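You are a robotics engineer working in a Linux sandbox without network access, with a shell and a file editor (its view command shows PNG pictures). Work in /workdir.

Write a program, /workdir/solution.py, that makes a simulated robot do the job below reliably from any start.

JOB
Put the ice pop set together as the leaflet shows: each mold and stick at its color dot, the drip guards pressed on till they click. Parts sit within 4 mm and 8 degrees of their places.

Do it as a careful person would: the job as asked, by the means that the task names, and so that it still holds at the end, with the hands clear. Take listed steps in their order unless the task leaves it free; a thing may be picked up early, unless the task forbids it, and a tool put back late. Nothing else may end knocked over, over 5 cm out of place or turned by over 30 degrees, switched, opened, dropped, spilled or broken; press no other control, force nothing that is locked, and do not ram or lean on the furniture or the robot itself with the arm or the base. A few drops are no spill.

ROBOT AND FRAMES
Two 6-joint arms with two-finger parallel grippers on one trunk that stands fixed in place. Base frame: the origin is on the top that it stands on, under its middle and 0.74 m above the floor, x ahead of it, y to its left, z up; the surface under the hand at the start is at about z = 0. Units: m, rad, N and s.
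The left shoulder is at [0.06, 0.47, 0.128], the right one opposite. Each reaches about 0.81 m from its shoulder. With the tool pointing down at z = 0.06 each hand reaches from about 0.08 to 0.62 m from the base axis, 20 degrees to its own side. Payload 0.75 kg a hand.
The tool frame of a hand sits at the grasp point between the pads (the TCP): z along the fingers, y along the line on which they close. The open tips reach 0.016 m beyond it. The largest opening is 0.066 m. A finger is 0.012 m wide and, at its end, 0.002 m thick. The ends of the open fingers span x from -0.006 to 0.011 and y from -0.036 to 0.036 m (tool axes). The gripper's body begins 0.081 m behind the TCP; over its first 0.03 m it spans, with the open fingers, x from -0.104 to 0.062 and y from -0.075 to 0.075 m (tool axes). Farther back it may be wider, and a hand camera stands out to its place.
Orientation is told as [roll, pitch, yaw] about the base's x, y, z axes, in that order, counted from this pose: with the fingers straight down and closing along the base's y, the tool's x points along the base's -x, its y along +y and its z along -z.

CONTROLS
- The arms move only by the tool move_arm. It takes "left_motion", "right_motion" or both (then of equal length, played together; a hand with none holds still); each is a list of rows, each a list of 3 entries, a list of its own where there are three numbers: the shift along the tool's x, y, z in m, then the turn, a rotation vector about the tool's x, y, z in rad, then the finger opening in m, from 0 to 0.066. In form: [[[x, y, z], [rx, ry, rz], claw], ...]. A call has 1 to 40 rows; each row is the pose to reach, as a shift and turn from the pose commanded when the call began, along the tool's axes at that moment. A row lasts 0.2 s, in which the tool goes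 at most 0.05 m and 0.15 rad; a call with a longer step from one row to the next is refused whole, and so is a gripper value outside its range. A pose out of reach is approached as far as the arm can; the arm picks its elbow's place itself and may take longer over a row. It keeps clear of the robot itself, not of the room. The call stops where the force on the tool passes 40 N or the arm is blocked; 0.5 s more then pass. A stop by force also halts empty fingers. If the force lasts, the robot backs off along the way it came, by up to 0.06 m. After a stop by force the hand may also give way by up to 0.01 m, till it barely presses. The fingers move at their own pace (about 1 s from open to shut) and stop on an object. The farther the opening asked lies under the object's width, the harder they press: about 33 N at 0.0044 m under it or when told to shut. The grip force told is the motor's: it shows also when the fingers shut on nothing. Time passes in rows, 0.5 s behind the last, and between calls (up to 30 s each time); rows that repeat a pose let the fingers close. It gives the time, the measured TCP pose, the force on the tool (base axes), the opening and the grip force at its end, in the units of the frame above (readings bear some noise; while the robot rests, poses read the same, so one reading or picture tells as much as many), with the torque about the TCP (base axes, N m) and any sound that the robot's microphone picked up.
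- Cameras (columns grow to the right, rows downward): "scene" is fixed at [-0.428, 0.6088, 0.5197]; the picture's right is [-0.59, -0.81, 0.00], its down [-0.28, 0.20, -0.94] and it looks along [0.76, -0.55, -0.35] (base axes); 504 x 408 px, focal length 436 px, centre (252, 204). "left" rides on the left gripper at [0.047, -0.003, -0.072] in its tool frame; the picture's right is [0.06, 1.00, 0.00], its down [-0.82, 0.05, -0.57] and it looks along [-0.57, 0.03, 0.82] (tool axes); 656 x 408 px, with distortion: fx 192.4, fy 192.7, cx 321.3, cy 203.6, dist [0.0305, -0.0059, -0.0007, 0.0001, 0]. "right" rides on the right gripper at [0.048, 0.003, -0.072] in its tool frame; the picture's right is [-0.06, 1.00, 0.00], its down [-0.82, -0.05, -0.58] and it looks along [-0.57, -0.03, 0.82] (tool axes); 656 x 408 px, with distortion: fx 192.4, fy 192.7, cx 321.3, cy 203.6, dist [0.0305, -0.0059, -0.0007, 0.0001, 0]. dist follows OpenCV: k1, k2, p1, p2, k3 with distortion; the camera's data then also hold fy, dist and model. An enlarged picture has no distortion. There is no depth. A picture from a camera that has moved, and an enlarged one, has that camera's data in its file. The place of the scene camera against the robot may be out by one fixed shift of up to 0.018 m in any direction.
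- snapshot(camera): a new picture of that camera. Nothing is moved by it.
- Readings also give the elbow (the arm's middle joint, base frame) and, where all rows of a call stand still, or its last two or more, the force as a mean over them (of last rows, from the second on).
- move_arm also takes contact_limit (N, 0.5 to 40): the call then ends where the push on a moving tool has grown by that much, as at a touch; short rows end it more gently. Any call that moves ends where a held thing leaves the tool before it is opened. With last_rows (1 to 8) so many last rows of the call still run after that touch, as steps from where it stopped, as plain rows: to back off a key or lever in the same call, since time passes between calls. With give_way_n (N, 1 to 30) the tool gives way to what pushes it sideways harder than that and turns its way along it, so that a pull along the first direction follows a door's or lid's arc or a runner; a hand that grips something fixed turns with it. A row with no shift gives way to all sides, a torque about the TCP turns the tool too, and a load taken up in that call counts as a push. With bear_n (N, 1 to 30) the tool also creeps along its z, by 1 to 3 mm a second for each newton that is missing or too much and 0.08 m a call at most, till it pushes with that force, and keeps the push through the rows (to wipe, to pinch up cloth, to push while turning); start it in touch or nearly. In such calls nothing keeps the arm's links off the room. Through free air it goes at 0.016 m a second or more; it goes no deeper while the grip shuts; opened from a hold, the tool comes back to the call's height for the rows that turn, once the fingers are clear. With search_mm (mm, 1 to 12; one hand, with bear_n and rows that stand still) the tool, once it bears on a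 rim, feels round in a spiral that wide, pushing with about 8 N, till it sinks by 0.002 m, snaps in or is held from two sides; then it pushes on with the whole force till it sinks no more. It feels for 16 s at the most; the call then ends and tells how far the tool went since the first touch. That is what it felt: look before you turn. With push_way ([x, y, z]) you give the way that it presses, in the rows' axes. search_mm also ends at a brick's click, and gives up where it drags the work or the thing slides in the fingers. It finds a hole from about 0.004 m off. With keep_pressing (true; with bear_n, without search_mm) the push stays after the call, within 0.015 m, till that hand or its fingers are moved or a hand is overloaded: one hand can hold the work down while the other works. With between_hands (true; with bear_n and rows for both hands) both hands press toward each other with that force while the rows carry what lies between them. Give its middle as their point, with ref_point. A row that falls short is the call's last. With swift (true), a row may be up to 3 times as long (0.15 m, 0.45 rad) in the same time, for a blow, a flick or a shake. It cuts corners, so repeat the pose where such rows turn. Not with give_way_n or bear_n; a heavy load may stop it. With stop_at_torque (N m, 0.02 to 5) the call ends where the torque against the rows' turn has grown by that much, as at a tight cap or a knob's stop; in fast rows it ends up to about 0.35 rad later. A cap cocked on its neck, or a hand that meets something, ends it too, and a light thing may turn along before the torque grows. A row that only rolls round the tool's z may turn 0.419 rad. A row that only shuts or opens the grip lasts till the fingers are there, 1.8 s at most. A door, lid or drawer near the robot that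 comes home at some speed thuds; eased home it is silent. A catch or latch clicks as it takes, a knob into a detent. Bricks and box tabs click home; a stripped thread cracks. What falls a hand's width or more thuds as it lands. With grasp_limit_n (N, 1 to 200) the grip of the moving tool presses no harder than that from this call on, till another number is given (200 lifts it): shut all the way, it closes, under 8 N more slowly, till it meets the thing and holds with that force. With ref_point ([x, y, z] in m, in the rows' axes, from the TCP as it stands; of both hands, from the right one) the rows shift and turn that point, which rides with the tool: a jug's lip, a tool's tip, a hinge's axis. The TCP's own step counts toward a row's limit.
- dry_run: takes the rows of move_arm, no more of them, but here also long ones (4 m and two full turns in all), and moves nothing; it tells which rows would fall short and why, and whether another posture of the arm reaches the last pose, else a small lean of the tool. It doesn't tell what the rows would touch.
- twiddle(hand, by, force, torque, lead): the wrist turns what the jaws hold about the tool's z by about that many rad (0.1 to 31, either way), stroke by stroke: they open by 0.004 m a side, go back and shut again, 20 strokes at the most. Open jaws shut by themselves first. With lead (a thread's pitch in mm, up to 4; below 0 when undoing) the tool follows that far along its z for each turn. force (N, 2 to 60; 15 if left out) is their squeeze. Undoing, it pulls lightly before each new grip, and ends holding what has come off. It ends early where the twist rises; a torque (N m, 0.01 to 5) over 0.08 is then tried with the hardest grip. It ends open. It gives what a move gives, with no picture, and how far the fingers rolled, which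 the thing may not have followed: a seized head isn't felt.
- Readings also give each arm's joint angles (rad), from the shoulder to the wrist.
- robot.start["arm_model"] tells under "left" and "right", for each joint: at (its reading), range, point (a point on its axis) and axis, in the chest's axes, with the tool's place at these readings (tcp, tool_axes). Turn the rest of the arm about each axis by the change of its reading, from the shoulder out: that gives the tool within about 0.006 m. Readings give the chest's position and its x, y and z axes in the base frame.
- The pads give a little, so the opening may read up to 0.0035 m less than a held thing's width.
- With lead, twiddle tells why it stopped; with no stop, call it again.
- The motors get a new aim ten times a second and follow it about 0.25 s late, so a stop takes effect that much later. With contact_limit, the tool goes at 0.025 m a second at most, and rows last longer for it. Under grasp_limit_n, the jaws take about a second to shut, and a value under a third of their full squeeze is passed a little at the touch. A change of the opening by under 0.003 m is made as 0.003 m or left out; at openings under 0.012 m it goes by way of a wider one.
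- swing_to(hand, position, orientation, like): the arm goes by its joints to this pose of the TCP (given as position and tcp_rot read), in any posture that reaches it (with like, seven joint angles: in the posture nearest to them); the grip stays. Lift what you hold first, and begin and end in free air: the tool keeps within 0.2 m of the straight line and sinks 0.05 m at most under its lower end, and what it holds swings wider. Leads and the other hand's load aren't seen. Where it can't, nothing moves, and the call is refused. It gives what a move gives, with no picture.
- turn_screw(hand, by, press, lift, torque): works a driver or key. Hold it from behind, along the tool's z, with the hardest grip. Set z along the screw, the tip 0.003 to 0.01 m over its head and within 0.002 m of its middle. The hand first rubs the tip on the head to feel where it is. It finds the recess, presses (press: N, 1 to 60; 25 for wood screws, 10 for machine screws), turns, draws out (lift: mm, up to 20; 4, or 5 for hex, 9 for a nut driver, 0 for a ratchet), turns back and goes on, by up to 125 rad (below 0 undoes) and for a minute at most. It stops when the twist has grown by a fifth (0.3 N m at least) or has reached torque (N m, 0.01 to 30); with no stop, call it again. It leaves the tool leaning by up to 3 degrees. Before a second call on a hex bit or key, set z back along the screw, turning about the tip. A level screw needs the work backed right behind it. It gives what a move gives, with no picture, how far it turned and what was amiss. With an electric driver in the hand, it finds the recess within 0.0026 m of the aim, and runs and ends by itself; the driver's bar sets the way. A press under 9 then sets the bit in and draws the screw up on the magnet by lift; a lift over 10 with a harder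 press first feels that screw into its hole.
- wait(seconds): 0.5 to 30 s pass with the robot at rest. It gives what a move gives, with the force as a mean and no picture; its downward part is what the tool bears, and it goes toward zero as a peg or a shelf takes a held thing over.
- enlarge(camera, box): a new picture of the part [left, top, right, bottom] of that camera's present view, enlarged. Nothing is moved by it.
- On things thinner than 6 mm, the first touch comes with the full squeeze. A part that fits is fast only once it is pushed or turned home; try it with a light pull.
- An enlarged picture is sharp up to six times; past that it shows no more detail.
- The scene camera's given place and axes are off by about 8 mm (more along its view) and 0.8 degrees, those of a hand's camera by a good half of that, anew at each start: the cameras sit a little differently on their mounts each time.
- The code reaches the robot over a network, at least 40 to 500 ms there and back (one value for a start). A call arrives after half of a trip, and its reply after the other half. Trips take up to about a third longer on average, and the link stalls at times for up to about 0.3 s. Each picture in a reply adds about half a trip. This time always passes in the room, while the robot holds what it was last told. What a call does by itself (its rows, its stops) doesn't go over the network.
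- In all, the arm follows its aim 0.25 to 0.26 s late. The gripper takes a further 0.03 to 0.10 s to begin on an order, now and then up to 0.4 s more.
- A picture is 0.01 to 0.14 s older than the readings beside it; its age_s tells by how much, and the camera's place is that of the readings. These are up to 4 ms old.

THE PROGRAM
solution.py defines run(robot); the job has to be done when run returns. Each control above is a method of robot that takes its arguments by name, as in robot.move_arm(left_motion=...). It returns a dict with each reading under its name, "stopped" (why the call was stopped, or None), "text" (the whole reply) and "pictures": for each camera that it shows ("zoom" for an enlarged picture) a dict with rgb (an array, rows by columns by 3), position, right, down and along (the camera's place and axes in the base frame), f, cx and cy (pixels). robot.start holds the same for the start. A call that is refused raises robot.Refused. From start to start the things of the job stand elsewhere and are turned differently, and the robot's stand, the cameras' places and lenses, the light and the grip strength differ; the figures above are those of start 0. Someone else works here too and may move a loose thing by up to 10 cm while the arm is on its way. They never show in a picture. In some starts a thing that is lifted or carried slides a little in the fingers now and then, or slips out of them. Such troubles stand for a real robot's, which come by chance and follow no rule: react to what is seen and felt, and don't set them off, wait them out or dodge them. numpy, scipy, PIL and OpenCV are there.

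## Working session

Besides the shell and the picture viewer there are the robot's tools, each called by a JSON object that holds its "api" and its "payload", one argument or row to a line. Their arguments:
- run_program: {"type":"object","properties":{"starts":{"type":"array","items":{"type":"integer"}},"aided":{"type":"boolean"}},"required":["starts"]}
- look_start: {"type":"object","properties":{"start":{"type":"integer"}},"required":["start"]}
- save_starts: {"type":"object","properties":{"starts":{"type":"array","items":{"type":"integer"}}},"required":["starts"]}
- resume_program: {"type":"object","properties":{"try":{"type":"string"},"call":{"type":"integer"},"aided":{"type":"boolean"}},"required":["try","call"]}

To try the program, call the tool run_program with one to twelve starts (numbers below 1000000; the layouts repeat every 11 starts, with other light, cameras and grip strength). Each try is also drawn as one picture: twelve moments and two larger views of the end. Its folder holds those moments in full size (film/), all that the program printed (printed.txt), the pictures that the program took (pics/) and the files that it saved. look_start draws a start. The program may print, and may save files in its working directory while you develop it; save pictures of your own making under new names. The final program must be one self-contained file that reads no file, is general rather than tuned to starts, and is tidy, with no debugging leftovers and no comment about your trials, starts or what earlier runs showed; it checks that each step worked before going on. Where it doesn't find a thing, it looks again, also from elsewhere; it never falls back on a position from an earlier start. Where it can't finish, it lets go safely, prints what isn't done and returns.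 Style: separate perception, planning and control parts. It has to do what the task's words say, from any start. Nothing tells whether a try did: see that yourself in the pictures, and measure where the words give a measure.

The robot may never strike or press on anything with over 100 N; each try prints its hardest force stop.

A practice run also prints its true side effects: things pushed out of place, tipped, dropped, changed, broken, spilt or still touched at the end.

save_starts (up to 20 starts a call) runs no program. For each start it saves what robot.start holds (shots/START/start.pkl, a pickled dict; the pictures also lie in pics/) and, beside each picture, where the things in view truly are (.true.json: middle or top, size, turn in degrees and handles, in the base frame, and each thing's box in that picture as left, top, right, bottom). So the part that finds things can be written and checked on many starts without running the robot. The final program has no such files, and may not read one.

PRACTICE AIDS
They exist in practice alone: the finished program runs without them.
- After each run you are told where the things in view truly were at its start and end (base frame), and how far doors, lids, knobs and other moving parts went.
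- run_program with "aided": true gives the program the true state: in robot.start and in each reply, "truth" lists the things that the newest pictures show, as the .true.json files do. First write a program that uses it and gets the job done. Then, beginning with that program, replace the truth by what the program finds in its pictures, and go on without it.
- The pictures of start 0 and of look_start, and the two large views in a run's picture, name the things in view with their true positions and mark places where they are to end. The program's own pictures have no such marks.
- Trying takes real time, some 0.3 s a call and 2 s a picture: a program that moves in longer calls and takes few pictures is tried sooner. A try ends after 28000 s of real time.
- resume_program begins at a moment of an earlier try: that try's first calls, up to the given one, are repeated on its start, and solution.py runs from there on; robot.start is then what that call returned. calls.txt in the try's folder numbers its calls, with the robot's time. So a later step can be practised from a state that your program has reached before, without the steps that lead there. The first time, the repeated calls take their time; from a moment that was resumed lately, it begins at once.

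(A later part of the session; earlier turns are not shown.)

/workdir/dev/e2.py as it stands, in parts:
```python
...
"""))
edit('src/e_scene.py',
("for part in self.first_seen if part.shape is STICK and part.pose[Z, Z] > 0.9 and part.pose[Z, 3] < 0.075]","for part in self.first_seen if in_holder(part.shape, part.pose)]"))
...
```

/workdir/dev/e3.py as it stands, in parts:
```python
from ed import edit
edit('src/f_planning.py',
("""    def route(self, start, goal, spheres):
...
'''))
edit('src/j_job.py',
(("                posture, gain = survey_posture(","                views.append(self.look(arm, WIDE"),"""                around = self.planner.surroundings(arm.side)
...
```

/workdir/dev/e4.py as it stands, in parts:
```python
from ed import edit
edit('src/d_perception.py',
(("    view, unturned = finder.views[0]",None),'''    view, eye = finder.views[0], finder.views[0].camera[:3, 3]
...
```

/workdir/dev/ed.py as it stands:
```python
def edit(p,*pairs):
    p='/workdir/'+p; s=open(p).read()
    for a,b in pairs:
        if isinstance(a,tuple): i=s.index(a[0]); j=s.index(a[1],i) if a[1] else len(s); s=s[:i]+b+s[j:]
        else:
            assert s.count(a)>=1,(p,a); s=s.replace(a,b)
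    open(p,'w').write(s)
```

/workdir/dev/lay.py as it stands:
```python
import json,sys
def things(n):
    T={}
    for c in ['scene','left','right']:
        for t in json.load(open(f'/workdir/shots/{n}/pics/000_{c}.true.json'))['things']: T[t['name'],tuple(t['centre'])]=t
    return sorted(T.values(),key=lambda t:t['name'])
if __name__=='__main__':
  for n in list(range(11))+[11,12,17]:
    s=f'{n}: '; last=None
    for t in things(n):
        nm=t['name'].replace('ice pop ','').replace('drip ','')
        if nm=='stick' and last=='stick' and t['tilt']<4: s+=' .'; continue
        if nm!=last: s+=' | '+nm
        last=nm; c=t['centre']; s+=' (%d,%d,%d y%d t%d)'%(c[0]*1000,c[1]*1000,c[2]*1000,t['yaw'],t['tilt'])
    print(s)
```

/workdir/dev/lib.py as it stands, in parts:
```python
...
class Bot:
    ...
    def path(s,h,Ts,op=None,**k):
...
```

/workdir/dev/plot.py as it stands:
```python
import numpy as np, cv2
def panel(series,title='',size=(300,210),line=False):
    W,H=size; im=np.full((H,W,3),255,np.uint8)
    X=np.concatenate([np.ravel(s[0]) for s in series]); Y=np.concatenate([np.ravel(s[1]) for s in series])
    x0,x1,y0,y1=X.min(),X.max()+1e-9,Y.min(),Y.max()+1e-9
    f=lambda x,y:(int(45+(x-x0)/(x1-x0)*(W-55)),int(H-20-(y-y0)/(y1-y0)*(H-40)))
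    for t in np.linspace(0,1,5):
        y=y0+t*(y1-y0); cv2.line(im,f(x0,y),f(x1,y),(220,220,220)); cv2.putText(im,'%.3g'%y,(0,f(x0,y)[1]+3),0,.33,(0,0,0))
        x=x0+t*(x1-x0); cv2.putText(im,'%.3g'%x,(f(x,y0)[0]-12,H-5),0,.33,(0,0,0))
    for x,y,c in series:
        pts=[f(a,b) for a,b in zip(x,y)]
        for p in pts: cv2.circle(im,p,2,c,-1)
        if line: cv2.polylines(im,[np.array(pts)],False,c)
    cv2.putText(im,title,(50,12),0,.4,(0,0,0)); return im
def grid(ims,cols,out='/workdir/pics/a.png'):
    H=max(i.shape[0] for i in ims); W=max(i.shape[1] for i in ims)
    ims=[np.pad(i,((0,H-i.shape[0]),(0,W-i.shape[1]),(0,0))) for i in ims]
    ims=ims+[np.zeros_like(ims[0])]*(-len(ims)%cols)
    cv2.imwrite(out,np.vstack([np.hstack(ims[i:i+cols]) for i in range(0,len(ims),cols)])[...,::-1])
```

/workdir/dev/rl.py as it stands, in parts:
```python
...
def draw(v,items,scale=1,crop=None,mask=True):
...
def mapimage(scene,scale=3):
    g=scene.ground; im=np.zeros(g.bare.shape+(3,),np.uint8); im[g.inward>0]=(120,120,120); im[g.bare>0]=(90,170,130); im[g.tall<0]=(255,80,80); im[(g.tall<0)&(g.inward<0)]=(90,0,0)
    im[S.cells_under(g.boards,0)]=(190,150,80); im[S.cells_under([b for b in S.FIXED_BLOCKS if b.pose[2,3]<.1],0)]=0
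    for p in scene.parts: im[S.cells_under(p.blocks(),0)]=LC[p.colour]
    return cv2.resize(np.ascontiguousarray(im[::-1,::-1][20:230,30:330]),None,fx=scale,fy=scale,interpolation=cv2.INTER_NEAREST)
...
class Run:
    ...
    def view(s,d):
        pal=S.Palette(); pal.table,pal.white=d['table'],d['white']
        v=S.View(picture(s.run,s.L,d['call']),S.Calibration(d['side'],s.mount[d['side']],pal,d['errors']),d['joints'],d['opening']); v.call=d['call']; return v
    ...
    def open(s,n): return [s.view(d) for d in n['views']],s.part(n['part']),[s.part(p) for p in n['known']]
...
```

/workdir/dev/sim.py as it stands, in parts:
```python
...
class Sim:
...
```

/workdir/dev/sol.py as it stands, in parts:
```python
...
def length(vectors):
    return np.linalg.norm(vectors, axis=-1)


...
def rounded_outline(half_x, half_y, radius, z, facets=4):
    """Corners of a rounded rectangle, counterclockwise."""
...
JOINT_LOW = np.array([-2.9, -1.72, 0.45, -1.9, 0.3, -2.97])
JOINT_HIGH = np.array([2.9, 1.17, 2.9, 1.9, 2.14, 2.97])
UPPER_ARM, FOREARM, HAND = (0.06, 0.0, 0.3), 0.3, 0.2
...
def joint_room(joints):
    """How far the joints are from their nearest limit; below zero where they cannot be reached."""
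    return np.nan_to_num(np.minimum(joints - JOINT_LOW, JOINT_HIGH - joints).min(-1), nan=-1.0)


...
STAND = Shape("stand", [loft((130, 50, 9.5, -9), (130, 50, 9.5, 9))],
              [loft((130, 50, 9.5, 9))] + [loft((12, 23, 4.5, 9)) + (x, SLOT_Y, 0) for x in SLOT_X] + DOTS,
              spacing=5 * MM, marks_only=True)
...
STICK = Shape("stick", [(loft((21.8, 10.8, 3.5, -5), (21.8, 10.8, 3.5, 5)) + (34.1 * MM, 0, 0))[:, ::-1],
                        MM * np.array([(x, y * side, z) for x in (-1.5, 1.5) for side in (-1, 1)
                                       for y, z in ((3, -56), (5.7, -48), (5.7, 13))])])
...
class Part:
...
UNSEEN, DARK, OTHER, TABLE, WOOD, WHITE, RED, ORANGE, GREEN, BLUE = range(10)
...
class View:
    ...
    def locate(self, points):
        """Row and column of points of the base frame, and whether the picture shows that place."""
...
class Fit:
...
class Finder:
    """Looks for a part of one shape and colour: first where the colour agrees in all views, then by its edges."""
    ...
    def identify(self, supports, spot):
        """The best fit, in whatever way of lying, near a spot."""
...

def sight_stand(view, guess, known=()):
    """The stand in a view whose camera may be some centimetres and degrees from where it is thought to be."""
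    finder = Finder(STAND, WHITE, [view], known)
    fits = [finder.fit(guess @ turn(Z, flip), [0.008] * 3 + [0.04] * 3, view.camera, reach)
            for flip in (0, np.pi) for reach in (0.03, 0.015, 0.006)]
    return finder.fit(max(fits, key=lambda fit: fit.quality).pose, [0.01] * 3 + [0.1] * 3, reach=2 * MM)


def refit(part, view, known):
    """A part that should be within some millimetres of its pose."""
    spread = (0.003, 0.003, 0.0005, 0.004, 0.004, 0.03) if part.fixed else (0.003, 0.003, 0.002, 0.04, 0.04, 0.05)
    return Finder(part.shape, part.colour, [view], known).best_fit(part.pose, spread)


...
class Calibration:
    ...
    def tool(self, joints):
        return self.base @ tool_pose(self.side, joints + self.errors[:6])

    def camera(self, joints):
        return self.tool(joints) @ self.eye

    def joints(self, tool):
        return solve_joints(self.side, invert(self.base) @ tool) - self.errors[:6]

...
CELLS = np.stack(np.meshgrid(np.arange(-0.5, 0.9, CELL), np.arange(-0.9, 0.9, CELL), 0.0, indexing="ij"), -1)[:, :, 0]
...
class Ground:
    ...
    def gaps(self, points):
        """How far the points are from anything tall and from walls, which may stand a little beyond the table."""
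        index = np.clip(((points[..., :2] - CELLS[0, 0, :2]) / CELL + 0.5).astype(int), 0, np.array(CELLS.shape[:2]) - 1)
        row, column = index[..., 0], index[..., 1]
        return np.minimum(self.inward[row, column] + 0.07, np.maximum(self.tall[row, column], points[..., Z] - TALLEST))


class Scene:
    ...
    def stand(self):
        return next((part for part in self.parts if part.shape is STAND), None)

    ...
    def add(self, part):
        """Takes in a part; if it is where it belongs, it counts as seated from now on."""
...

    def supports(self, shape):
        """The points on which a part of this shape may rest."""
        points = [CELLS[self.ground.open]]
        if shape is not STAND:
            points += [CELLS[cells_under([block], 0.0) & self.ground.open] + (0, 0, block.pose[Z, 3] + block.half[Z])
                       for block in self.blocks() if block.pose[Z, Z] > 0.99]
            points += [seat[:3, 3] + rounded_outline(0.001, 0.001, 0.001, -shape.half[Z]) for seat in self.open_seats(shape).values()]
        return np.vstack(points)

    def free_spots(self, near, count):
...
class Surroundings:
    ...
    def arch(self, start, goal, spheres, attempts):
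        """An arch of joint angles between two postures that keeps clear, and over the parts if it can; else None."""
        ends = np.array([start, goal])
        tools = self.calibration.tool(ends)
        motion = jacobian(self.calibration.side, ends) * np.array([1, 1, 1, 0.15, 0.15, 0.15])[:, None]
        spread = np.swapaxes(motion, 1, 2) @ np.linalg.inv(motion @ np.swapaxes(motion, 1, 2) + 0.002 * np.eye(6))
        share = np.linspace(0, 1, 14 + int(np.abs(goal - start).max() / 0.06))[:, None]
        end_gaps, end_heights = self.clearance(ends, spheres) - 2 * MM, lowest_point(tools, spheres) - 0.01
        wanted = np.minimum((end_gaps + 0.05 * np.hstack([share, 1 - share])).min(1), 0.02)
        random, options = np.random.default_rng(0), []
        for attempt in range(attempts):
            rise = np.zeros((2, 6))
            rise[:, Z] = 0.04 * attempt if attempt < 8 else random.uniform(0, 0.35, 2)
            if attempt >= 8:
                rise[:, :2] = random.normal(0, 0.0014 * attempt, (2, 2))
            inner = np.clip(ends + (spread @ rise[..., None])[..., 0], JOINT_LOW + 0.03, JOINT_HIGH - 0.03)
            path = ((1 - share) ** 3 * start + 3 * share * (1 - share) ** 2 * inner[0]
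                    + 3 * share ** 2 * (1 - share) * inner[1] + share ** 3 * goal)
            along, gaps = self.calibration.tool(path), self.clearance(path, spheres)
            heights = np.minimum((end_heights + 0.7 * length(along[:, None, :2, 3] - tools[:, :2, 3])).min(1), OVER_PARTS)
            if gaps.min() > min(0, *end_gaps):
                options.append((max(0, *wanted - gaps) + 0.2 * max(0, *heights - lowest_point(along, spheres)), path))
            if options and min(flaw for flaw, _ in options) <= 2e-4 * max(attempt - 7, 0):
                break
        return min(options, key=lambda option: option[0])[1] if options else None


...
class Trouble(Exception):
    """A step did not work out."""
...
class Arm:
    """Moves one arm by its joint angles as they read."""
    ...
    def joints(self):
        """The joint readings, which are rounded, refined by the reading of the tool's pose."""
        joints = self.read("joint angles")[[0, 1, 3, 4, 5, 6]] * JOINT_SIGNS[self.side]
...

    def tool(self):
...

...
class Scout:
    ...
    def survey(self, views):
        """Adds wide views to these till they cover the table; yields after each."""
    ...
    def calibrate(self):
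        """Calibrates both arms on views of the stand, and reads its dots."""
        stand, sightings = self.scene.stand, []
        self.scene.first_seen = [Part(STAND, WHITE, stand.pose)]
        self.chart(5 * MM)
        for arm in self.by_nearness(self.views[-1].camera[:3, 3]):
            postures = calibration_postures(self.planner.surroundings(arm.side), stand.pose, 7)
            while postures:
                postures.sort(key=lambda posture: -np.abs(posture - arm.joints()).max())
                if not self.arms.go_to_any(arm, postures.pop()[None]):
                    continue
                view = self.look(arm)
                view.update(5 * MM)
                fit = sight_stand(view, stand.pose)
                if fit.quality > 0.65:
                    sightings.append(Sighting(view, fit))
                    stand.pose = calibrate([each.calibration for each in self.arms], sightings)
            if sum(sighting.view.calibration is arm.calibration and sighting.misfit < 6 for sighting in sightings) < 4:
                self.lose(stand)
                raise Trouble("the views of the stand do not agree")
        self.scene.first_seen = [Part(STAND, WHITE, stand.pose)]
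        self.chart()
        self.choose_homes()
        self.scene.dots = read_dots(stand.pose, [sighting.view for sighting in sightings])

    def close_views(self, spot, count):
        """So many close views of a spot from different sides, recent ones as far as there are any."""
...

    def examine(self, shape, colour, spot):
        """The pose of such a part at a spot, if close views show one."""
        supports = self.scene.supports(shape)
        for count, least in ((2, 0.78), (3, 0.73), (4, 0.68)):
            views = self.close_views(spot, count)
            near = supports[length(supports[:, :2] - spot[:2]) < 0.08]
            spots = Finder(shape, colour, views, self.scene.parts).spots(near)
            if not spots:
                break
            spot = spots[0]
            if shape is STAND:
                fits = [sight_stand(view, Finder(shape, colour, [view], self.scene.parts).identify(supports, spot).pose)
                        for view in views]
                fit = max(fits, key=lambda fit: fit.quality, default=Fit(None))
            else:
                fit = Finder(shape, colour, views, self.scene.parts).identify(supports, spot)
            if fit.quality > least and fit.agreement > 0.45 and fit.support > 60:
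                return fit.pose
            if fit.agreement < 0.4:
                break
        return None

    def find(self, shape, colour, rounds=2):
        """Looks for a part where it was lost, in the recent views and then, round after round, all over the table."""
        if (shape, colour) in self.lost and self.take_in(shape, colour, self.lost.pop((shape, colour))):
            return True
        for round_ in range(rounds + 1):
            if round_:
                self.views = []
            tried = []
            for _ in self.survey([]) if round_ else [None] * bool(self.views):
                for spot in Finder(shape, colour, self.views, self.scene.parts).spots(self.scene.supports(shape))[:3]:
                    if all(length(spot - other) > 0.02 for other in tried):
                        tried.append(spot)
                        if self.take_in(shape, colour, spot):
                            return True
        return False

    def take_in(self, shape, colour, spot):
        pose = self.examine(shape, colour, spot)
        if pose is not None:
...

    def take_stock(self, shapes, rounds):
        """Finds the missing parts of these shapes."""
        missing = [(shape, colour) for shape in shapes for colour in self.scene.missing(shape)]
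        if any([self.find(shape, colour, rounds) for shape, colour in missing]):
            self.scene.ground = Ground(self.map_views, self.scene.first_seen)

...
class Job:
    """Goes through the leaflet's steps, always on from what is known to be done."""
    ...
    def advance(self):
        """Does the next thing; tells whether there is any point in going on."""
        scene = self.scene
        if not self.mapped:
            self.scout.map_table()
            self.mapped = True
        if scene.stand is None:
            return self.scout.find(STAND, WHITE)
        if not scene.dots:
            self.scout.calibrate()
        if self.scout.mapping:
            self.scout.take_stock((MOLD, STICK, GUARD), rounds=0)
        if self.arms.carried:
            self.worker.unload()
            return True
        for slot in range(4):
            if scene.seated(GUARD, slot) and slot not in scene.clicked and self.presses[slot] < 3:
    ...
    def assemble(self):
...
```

```bash
cd /workdir/dev; export OMP_NUM_THREADS=1 OPENBLAS_NUM_THREADS=1; grep -n -m1 -B6 -A12 "does not show" out/a1.txt | cut -c1-150; grep -B22 "do not agree" out/a7.txt | cut -c1-120; cat > t45.py <<'EOF'
import sim,sol as S,numpy as np,sys,traceback,rl
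from sol import *
from plot import grid
s=sim.Sim(int(sys.argv[1])); job=S.Job(s)
old=Arm.follow
def follow(self,path,*a,**k):
    print(self.side,self.joints(),path[-1],len(path),self.calibration.tool(path[-1])[:3,3])
    try: old(self,path,*a,**k)
    except Trouble:
        print(np.c_[path,joint_room(path)][::3]); grid([rl.mapimage(job.scene)]+[cv2.resize(v.rgb,None,fx=.4,fy=.4) for v in job.scout.views][:0],1,'/workdir/pics/a.png'); sys.exit()
Arm.follow=follow
job.assemble()
EOF
python t45.py 6
```

```text
136- 877   refit drip guard q0.93 f0.99 a0.61 n143 d 0.2 0.1 0.4 deg 0.0 -0.0 -0.1 
137- 887   press right True force [ 0.     0.    25.903] 
138- 890 plan green stick slot 2 right w10 grasp-tilt 12 cost 0.4  
139- 898   refit green stick q0.93 f0.90 a0.67 n43 d 0.3 -0.6 -0.6 deg 0.1 -0.2 0.3 
140-   [sim  905] right grips green stick [ 0.354 -0.442  0.064] w 10 off 0.2 lean 12
141- 918   in hand q0.00 f0.00 a0.00 n0 d 0.0 0.0 0.0 deg 0.0 0.0 0.0 
142:Trouble: the green stick does not show well in the hand.
143- 923   in hand q0.93 f0.99 a0.67 n50 d -0.1 0.2 0.6 deg 0.4 0.0 -0.9 
144- 923   refit stand q0.72 f0.98 a0.59 n206 d -0.1 0.2 0.1 deg -0.1 -0.1 -0.0 
145- 923   refit drip guard q0.93 f0.99 a0.48 n195 d 0.0 -0.2 -0.1 deg -0.1 0.0 0.0 
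146- 933   in hand q0.00 f0.00 a0.00 n0 d 0.0 0.0 0.0 deg 0.0 0.0 0.0 
147-Trouble: the green stick does not show well in the hand.
148- 940   in hand q0.00 f0.00 a0.00 n0 d 0.0 0.0 0.0 deg 0.0 0.0 0.0 
149-Trouble: the green stick does not show well in the hand.
150- 946   in hand q0.00 f0.00 a0.00 n0 d 0.0 0.0 0.0 deg 0.0 0.0 0.0 
151-Trouble: the green stick does not show well in the hand.
152- 951   in hand q0.92 f0.99 a0.67 n50 d -0.0 -0.0 0.0 deg -0.0 -0.0 -0.3 
153- 951   refit stand q0.73 f0.98 a0.59 n210 d -0.0 0.1 0.1 deg -0.0 -0.0 0.0 
154- 951   refit drip guard q0.92 f0.99 a0.48 n193 d -0.1 0.0 -0.1 deg -0.0 0.1 -0.0 
 102 mapped 16 views 
 109 identify stand at 188 -11 9: 233 -39 11 tilt 1 q0.97 f0.97 a0.73 c0.99 n525 views 1 
 109   stand q0.97 f0.97 a0.73 n526 
 109 identify stand at 188 -11 9: 178 -18 11 tilt 4 q0.36 f0.98 a0.58 c0.86 n179 views 1 
 109   stand q0.96 f0.97 a0.66 n487 
 114   stand q0.10 f0.31 a0.04 n54 
 120   stand q0.20 f0.70 a0.31 n92 
 126   stand q0.14 f0.32 a0.17 n74 
 134   stand q0.20 f0.52 a0.23 n77 
 141   stand q0.25 f0.79 a0.27 n127 
 148   stand q0.20 f0.58 a0.44 n114 
 154   stand q0.24 f0.26 a0.18 n118 
Trouble: the views of the stand do not agree.
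right [ 0.002 -0.069  1.73  -0.002  1.492  0.002] [ 0.105 -0.507  1.754 -0.     1.895  0.105] 21 [ 0.25  -0.45   0.315]
left [-0.246 -0.389  2.037  0.002  1.501 -0.246] [-1.34  -0.558  1.786 -0.     1.913  1.016] 35 [0.1   0.3   0.315]
left [-1.34  -0.56   1.784  0.     1.912  1.017] [-0.976 -0.463  1.723 -0.     1.882  0.595] 21 [0.175 0.3   0.315]
left [-0.976 -0.462  1.724  0.     1.882  0.595] [-1.713 -0.33   1.618 -0.     1.854  1.429] 27 [0.025 0.225 0.315]
left [-1.713 -0.331  1.618  0.     1.854  1.429] [-2.145 -0.472  1.729 -0.     1.884  1.782] 21 [-0.05   0.3    0.315]
left [-2.145 -0.472  1.729  0.001  1.883  1.782] [-2.563 -0.125  1.42  -0.     1.847  1.364] 20 [-0.2    0.3    0.315]
left [-2.563 -0.125  1.419  0.     1.847  1.364] [-2.398 -0.318  1.608 -0.     1.852  0.743] 24 [-0.125  0.3    0.315]
left [-2.398 -0.318  1.608 -0.     1.852  0.743] [-1.47   0.19   1.028 -0.     1.924  0.101] 29 [0.1   0.075 0.315]
left [-1.47   0.19   1.028 -0.     1.924  0.101] [-2.667 -0.455  1.717 -0.     1.879  2.045] 46 [-0.125  0.375  0.315]
left [-2.667 -0.455  1.717  0.     1.879  2.045] [-2.667 -0.455  1.717 -0.     1.879  1.26 ] 27 [-0.125  0.375  0.315]
left [-2.667 -0.455  1.717 -0.     1.879  1.26 ] [-0.464 -0.441  1.707 -0.     1.876  1.893] 50 [0.25  0.375 0.315]
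left [-0.464 -0.441  1.707 -0.     1.876  1.892] [ 2.529 -0.398  1.674 -0.     1.866  1.744] 63 [-0.125  0.6    0.315]
left [ 2.529 -0.398  1.674 -0.     1.865  1.743] [ 2.529 -0.398  1.674 -0.     1.866  1.744] 14 [-0.125  0.6    0.315]
left [ 2.529 -0.398  1.674 -0.     1.866  1.744] [ 2.733 -0.172  1.975 -0.     1.339  2.733] 30 [-0.215  0.589  0.165]
left [ 2.733 -0.173  1.975 -0.     1.339  2.733] [ 1.729 -0.805  2.553  0.676  1.334  1.584] 33 [-0.082  0.589  0.169]
left [ 1.728 -0.805  2.553  0.675  1.334  1.584] [-2.62  -0.85   2.493 -0.655  1.352  2.714] 86 [-0.125  0.501  0.192]
left [-2.619 -0.851  2.493 -0.654  1.352  2.715] [-2.702 -0.92   2.518 -0.637  1.339  2.619] 15 [-0.115  0.516  0.192]
left [-2.703 -0.92   2.518 -0.638  1.339  2.619] [ 2.05  -0.678  2.471  0.659  1.103 -0.8  ] 93 [-0.133  0.604  0.176]
   [sim  124] short
[[-2.703 -0.92   2.518 -0.638  1.339  2.619  0.197]
 [-2.651 -0.914  2.444 -0.627  1.407  2.602  0.249]
 [-2.576 -0.913  2.376 -0.611  1.472  2.57   0.324]
 [-2.48  -0.915  2.313 -0.59   1.531  2.523  0.42 ]
 [-2.365 -0.92   2.256 -0.565  1.587  2.464  0.506]
 [-2.232 -0.928  2.204 -0.535  1.637  2.392  0.503]
 [-2.083 -0.937  2.157 -0.502  1.683  2.309  0.457]
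 [-1.919 -0.949  2.116 -0.465  1.724  2.215  0.416]
 [-1.743 -0.962  2.079 -0.425  1.76   2.112  0.38 ]
 [-1.555 -0.976  2.048 -0.382  1.792  2.     0.348]
 [-1.358 -0.991  2.022 -0.336  1.818  1.881  0.322]
 [-1.154 -1.005  2.    -0.288  1.839  1.754  0.301]
 [-0.942 -1.019  1.984 -0.238  1.855  1.622  0.285]
 [-0.727 -1.033  1.972 -0.186  1.866  1.485  0.274]
 [-0.508 -1.045  1.965 -0.133  1.871  1.343  0.269]
 [-0.289 -1.055  1.962 -0.079  1.871  1.198  0.269]
 [-0.069 -1.064  1.964 -0.024  1.866  1.051  0.274]
 [ 0.148 -1.07   1.971  0.031  1.854  0.902  0.286]
 [ 0.362 -1.073  1.982  0.086  1.838  0.753  0.302]
 [ 0.57  -1.073  1.997  0.141  1.815  0.604  0.325]
 [ 0.771 -1.069  2.017  0.196  1.787  0.457  0.353]
 [ 0.964 -1.06   2.041  0.249  1.753  0.311  0.387]
 [ 1.146 -1.048  2.068  0.302  1.713  0.169  0.427]
 [ 1.317 -1.03   2.1    0.353  1.667  0.031  0.473]
 [ 1.474 -1.006  2.136  0.402  1.614 -0.103  0.526]
 [ 1.615 -0.977  2.176  0.449  1.556 -0.23   0.584]
 [ 1.74  -0.941  2.219  0.493  1.491 -0.351  0.649]
 [ 1.846 -0.899  2.267  0.535  1.42  -0.464  0.633]
 [ 1.932 -0.849  2.318  0.573  1.342 -0.569  0.582]
 [ 1.996 -0.792  2.372  0.609  1.258 -0.665  0.528]
 [ 2.036 -0.726  2.431  0.64   1.168 -0.75   0.469]]
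```

View /workdir/pics/a.png

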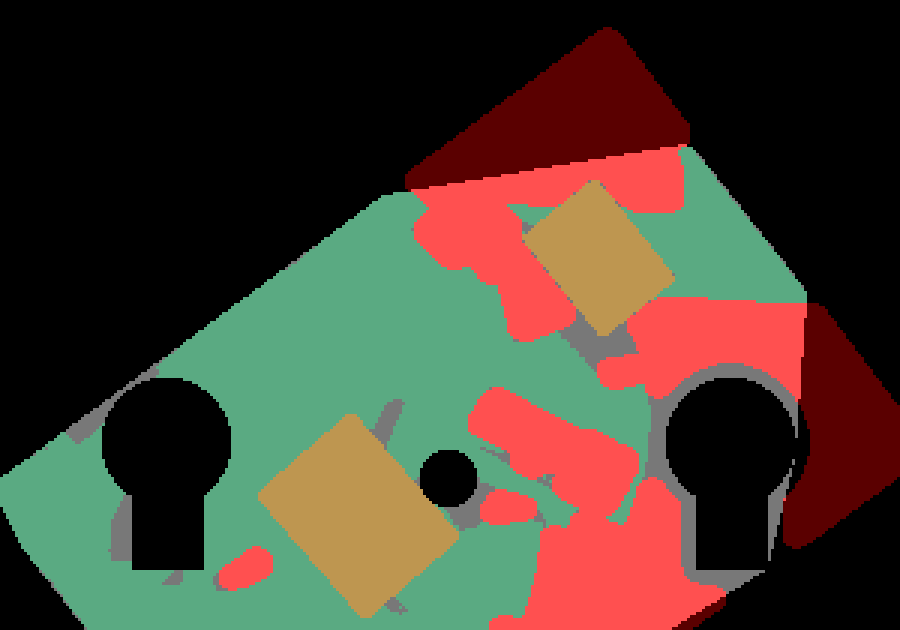

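```bash
cd /workdir/dev; cat > e5.py <<'EOF'
from ed import edit
edit('src/b_robot.py',
('''    """How far the joints are from their nearest limit; below zero where they cannot be reached."""
    return np.nan_to_num(np.minimum(joints - JOINT_LOW, JOINT_HIGH - joints).min(-1), nan=-1.0)''',
'''    """How far the joints are from a limit, or from putting the wrist over the waist; below zero where out of reach."""
    shoulder, elbow = joints[..., 1], joints[..., 2]
    ahead = UPPER_ARM[X] * np.cos(shoulder) + UPPER_ARM[Z] * np.sin(shoulder) + FOREARM * np.sin(shoulder + elbow)
    return np.nan_to_num(np.minimum(np.minimum(joints - JOINT_LOW, JOINT_HIGH - joints).min(-1), 5 * ahead - 0.3), nan=-1.0)'''))
edit('src/f_planning.py',
("            if gaps.min() > min(0, *end_gaps):","            if gaps.min() > min(0, *end_gaps) and joint_room(path).min() > min(0, *joint_room(ends) - 0.05):"))
edit('src/d_perception.py',
("def sight_stand(view, guess, known=()):","def sight_stand(view, guess):"),("finder = Finder(STAND, WHITE, [view], known)","finder = Finder(STAND, WHITE, [view])"),
("def refit(part",'''def seek_stand(view, supports):
    """The stand anywhere on these points, in one view."""
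    finder = Finder(STAND, WHITE, [view])
    fits = [sight_stand(view, finder.identify(supports, spot).pose) for spot in finder.spots(supports)[:2]]
    return max(fits, key=lambda fit: fit.quality, default=Fit(None))


def refit(part'''))
edit('src/e_scene.py',
('''    def supports(self, shape):
        """The points on which a part of this shape may rest."""''','''    def supports(self, shape, near=(0, 0), within=np.inf):
        """The points on which a part of this shape may rest."""'''),
("        return np.vstack(points)\n","        points = np.vstack(points)\n        return points[length(points[:, :2] - near[:2]) < within]\n"))
edit('src/j_job.py',
("""                fit = sight_stand(view, stand.pose)
""","""                fit = sight_stand(view, stand.pose)
                if fit.quality <= 0.65:
                    fit = seek_stand(view, CELLS[length(CELLS - stand.pose[:3, 3]) < 0.1])
"""),
(("    def examine(self","    def take_stock"),'''    def examine(self, shape, colour, spot):
        """The pose of such a part at a spot, if close views show one."""
        for count, least in ((2, 0.78), (3, 0.73), (4, 0.68)):
            finder = Finder(shape, colour, self.close_views(spot, count), self.scene.parts)
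            spots = finder.spots(self.scene.supports(shape, spot, 0.08))
            if not spots:
                break
            spot = spots[0]
            fit = finder.identify(self.scene.supports(shape), spot)
            if fit.quality > least and fit.agreement > 0.45 and fit.support > 60:
                return fit.pose
            if fit.agreement < 0.4:
                break
        return None

    def find_stand(self):
        """Looks for the stand in the views so far, then from close by, then in a new survey."""
        def seek(spot, views):
            outline = spot + rounded_outline(0.1, 0.1, 0.1, 0)
            views = sorted(views, key=lambda view: length(view.camera[:3, 3] - spot) - view.locate(outline)[2].mean())
            return max((seek_stand(view, self.scene.supports(STAND, spot, 0.1)) for view in views[:2]),
                       key=lambda fit: fit.quality, default=Fit(None))

        if not self.views:
            list(self.survey([]))
        spots = Finder(STAND, WHITE, self.views).spots(self.scene.supports(STAND))[:8]
        for fit in itertools.chain((seek(spot, self.views) for spot in spots),
                                   (seek(spot, self.close_views(spot, 2)) for spot in spots[:4])):
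            if fit.quality > 0.72 and fit.support > 150:
                return self.scene.add(Part(STAND, WHITE, fit.pose))
        self.views = []
        raise Trouble("the stand is nowhere to be seen")

    def find(self, shape, colour, rounds=2):
        """Looks for a part where it was lost, in the recent views and then, round after round, all over the table."""
        if (shape, colour) in self.lost and self.take_in(shape, colour, self.lost.pop((shape, colour))):
            return True
        for round_ in range(rounds + 1):
            if round_:
                self.views = []
            tried = []
            for _ in self.survey([]) if round_ else [None] * bool(self.views):
                for spot in Finder(shape, colour, self.views, self.scene.parts).spots(self.scene.supports(shape))[:3]:
                    if all(length(spot - other) > 0.02 for other in tried):
                        tried.append(spot)
                        if self.take_in(shape, colour, spot):
                            return True
        return False

    def take_in(self, shape, colour, spot):
        pose = self.examine(shape, colour, spot)
        if pose is not None:
            self.scene.add(Part(shape, colour, pose))
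            self.scene.first_seen.append(Part(shape, colour, pose))
        return pose is not None

'''),
("            return self.scout.find(STAND, WHITE)\n","            self.scout.find_stand()\n"))
EOF
python e5.py; cd ..; python build.py; cd dev; export OMP_NUM_THREADS=1 OPENBLAS_NUM_THREADS=1; cat > t46.py <<'EOF'
import sim,sol as S,numpy as np,sys,traceback,rl,pickle
from sol import *
from plot import grid
s=sim.Sim(int(sys.argv[1])); job=S.Job(s)
old=S.follow_blade
def fb(v,st,pads):
    r=old(v,st,pads)
    if r is None: grid([rl.draw(v,[(STICK,st.pose)],3,(400,900))],1,'/workdir/pics/a.png'); pickle.dump((v,st.pose,st.colour,pads),open('fb.pkl','wb')); print('saved'); sys.exit()
    return r
S.follow_blade=fb
job.assemble()
EOF
python t46.py 1 | tail -3 & timeout 500 ./all.sh a "" 6; wait;  head -30 out/a6.txt | cut -c1-150
```

```text
2120 lines
== 6
      1 Not done: no mold sits at the orange dot; no drip guard sits at the red dot; no drip guard sits at the orange dot; no drip guard sits at the green dot; no drip guard sits at the blue dot; no stick sit
      1 RESULT good 3/12 clock 521 pics 63 calls 115 hits {'left load table': (-0.4)} real 104 s (sim 12)
   [sim  845] seated drip guard [-0.4  0.1 -0.8] tilt 0.0
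   [sim  886] right grips green stick [ 0.354 -0.442  0.064] w 10 off 0.0 lean 12
saved
 114 mapped 18 views 
 114 identify stand at 408 -100 9: 457 -91 11 tilt 0 q0.06 f0.97 a0.58 c0.38 n26 views 1 
 114   stand q0.14 f0.90 a0.52 n60 
 114 identify stand at 423 35 9: 419 45 18 tilt 4 q0.25 f0.87 a0.27 c0.34 n110 views 1 
 114   stand q0.31 f0.89 a0.29 n136 
 114 identify stand at 391 -20 9: 388 -18 8 tilt 3 q0.09 f0.93 a0.67 c0.43 n30 views 1 
 114   stand q0.13 f0.64 a0.40 n48 
 114 identify stand at 449 -148 9: 428 -98 12 tilt 9 q0.18 f0.81 a0.35 c0.38 n86 views 1 
 114   stand q0.22 f0.73 a0.28 n105 
 114 identify stand at 98 -126 9: 90 -147 -15 tilt 4 q0.92 f0.97 a0.75 c0.99 n447 views 1 
 114   stand q0.94 f0.97 a0.75 n455 
 114 identify stand at 42 -229 9: 70 -176 1 tilt 9 q0.47 f0.82 a0.59 c0.94 n222 views 1 
 114   stand q0.94 f0.97 a0.75 n454 
 114 identify stand at 88 -146 9: 92 -152 -11 tilt 4 q0.93 f0.96 a0.74 c0.99 n438 views 1 
 114   stand q0.95 f0.96 a0.74 n453 
 114 identify stand at 32 -249 9: 54 -210 3 tilt 6 q0.48 f0.79 a0.49 c0.86 n218 views 1 
 114   stand q0.65 f0.71 a0.43 n310 
 119   stand q0.98 f0.99 a0.76 n508 
 125   stand q0.98 f0.99 a0.70 n417 
 133   stand q0.95 f0.97 a0.70 n388 
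 147   stand q0.97 f0.96 a0.74 n537 
 154   stand q0.97 f0.97 a0.75 n499 
 160   stand q0.95 f0.96 a0.65 n483 
 170   stand q0.99 f0.97 a0.75 n508 
 170   misfits 0.6 0.5 0.6 0.9 0.6 0.3 0.3 
 188   stand q0.28 f0.93 a0.65 n126 
 188 identify stand at 68 -146 9: 65 -151 13 tilt 4 q0.29 f0.98 a0.48 c0.69 n119 views 1 
 188   stand q0.32 f0.99 a0.67 n131 
 188 identify stand at 85 -27 9: 112 -66 3 tilt 2 q0.23 f0.78 a0.41 c0.62 n87 views 1 
 188   stand q0.27 f0.80 a0.40 n101 
```

View /workdir/pics/a.png

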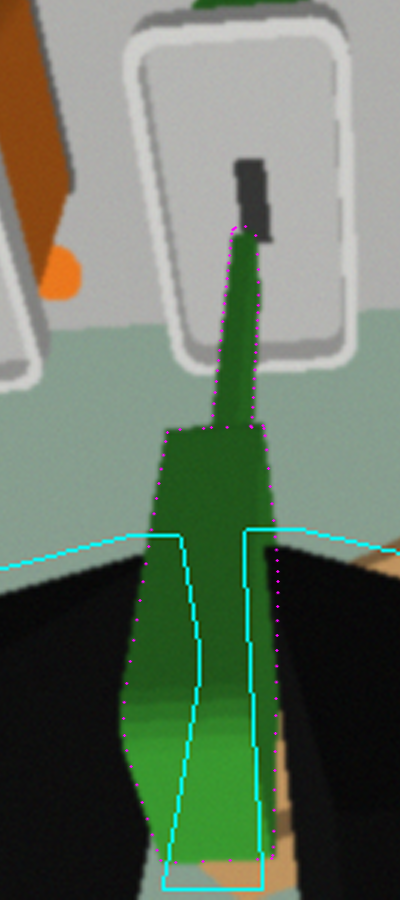

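```bash
cd /workdir; wc -l src/*.py; ls dev runs | head -150
```

```text
   125 src/a_geometry.py
   107 src/b_robot.py
   182 src/c_parts.py
   448 src/d_perception.py
    72 src/e_calibration.py
   167 src/e_scene.py
   355 src/f_planning.py
   238 src/h_control.py
   410 src/j_job.py
  2104 total
dev:
__pycache__
all.sh
cal_015_start22.pkl
cal_015_start23.pkl
cal_015_start28.pkl
cal_start0.pkl
cal_start3.pkl
e1.py
e2.py
e3.py
e4.py
e5.py
ed.py
ef.py
fake.py
fb.pkl
g.txt
lay.py
lib.py
m.txt
mont.py
o0.txt
out
plot.py
record.py
replay.py
rl.py
s.txt
sightings.pkl
sim.py
sol.py
standviews.pkl
t1.py
t10.py
t11.py
t12.py
t13.py
t14.py
t15.py
t16.py
t17.py
t18.py
t19.py
t2.py
t20.py
t21.py
t22.py
t23.py
t3.py
t30.py
t31.py
t32.py
t33.py
t34.py
t35.py
t36.py
t37.py
t38.py
t39.py
t4.py
t40.py
t41.py
t42.py
t43.py
t44.py
t45.py
t46.py
t5.py
t6.py
t7.py
t8.py
t9.py
trace_hooks.py
x_close.py
x_data.py
x_dry.py
x_fine.py
x_trace.py

runs:
002_start1
003_start0
004_start0
005_start0
006_start0
006_start3
007_start0
008_start0
009_start0
010_start0
011_start0
012_start0
013_start0
014_start0
015_start22
015_start23
015_start28
016_start0
017_start0
018_start0
019_start0
020_start0
021_start4
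```

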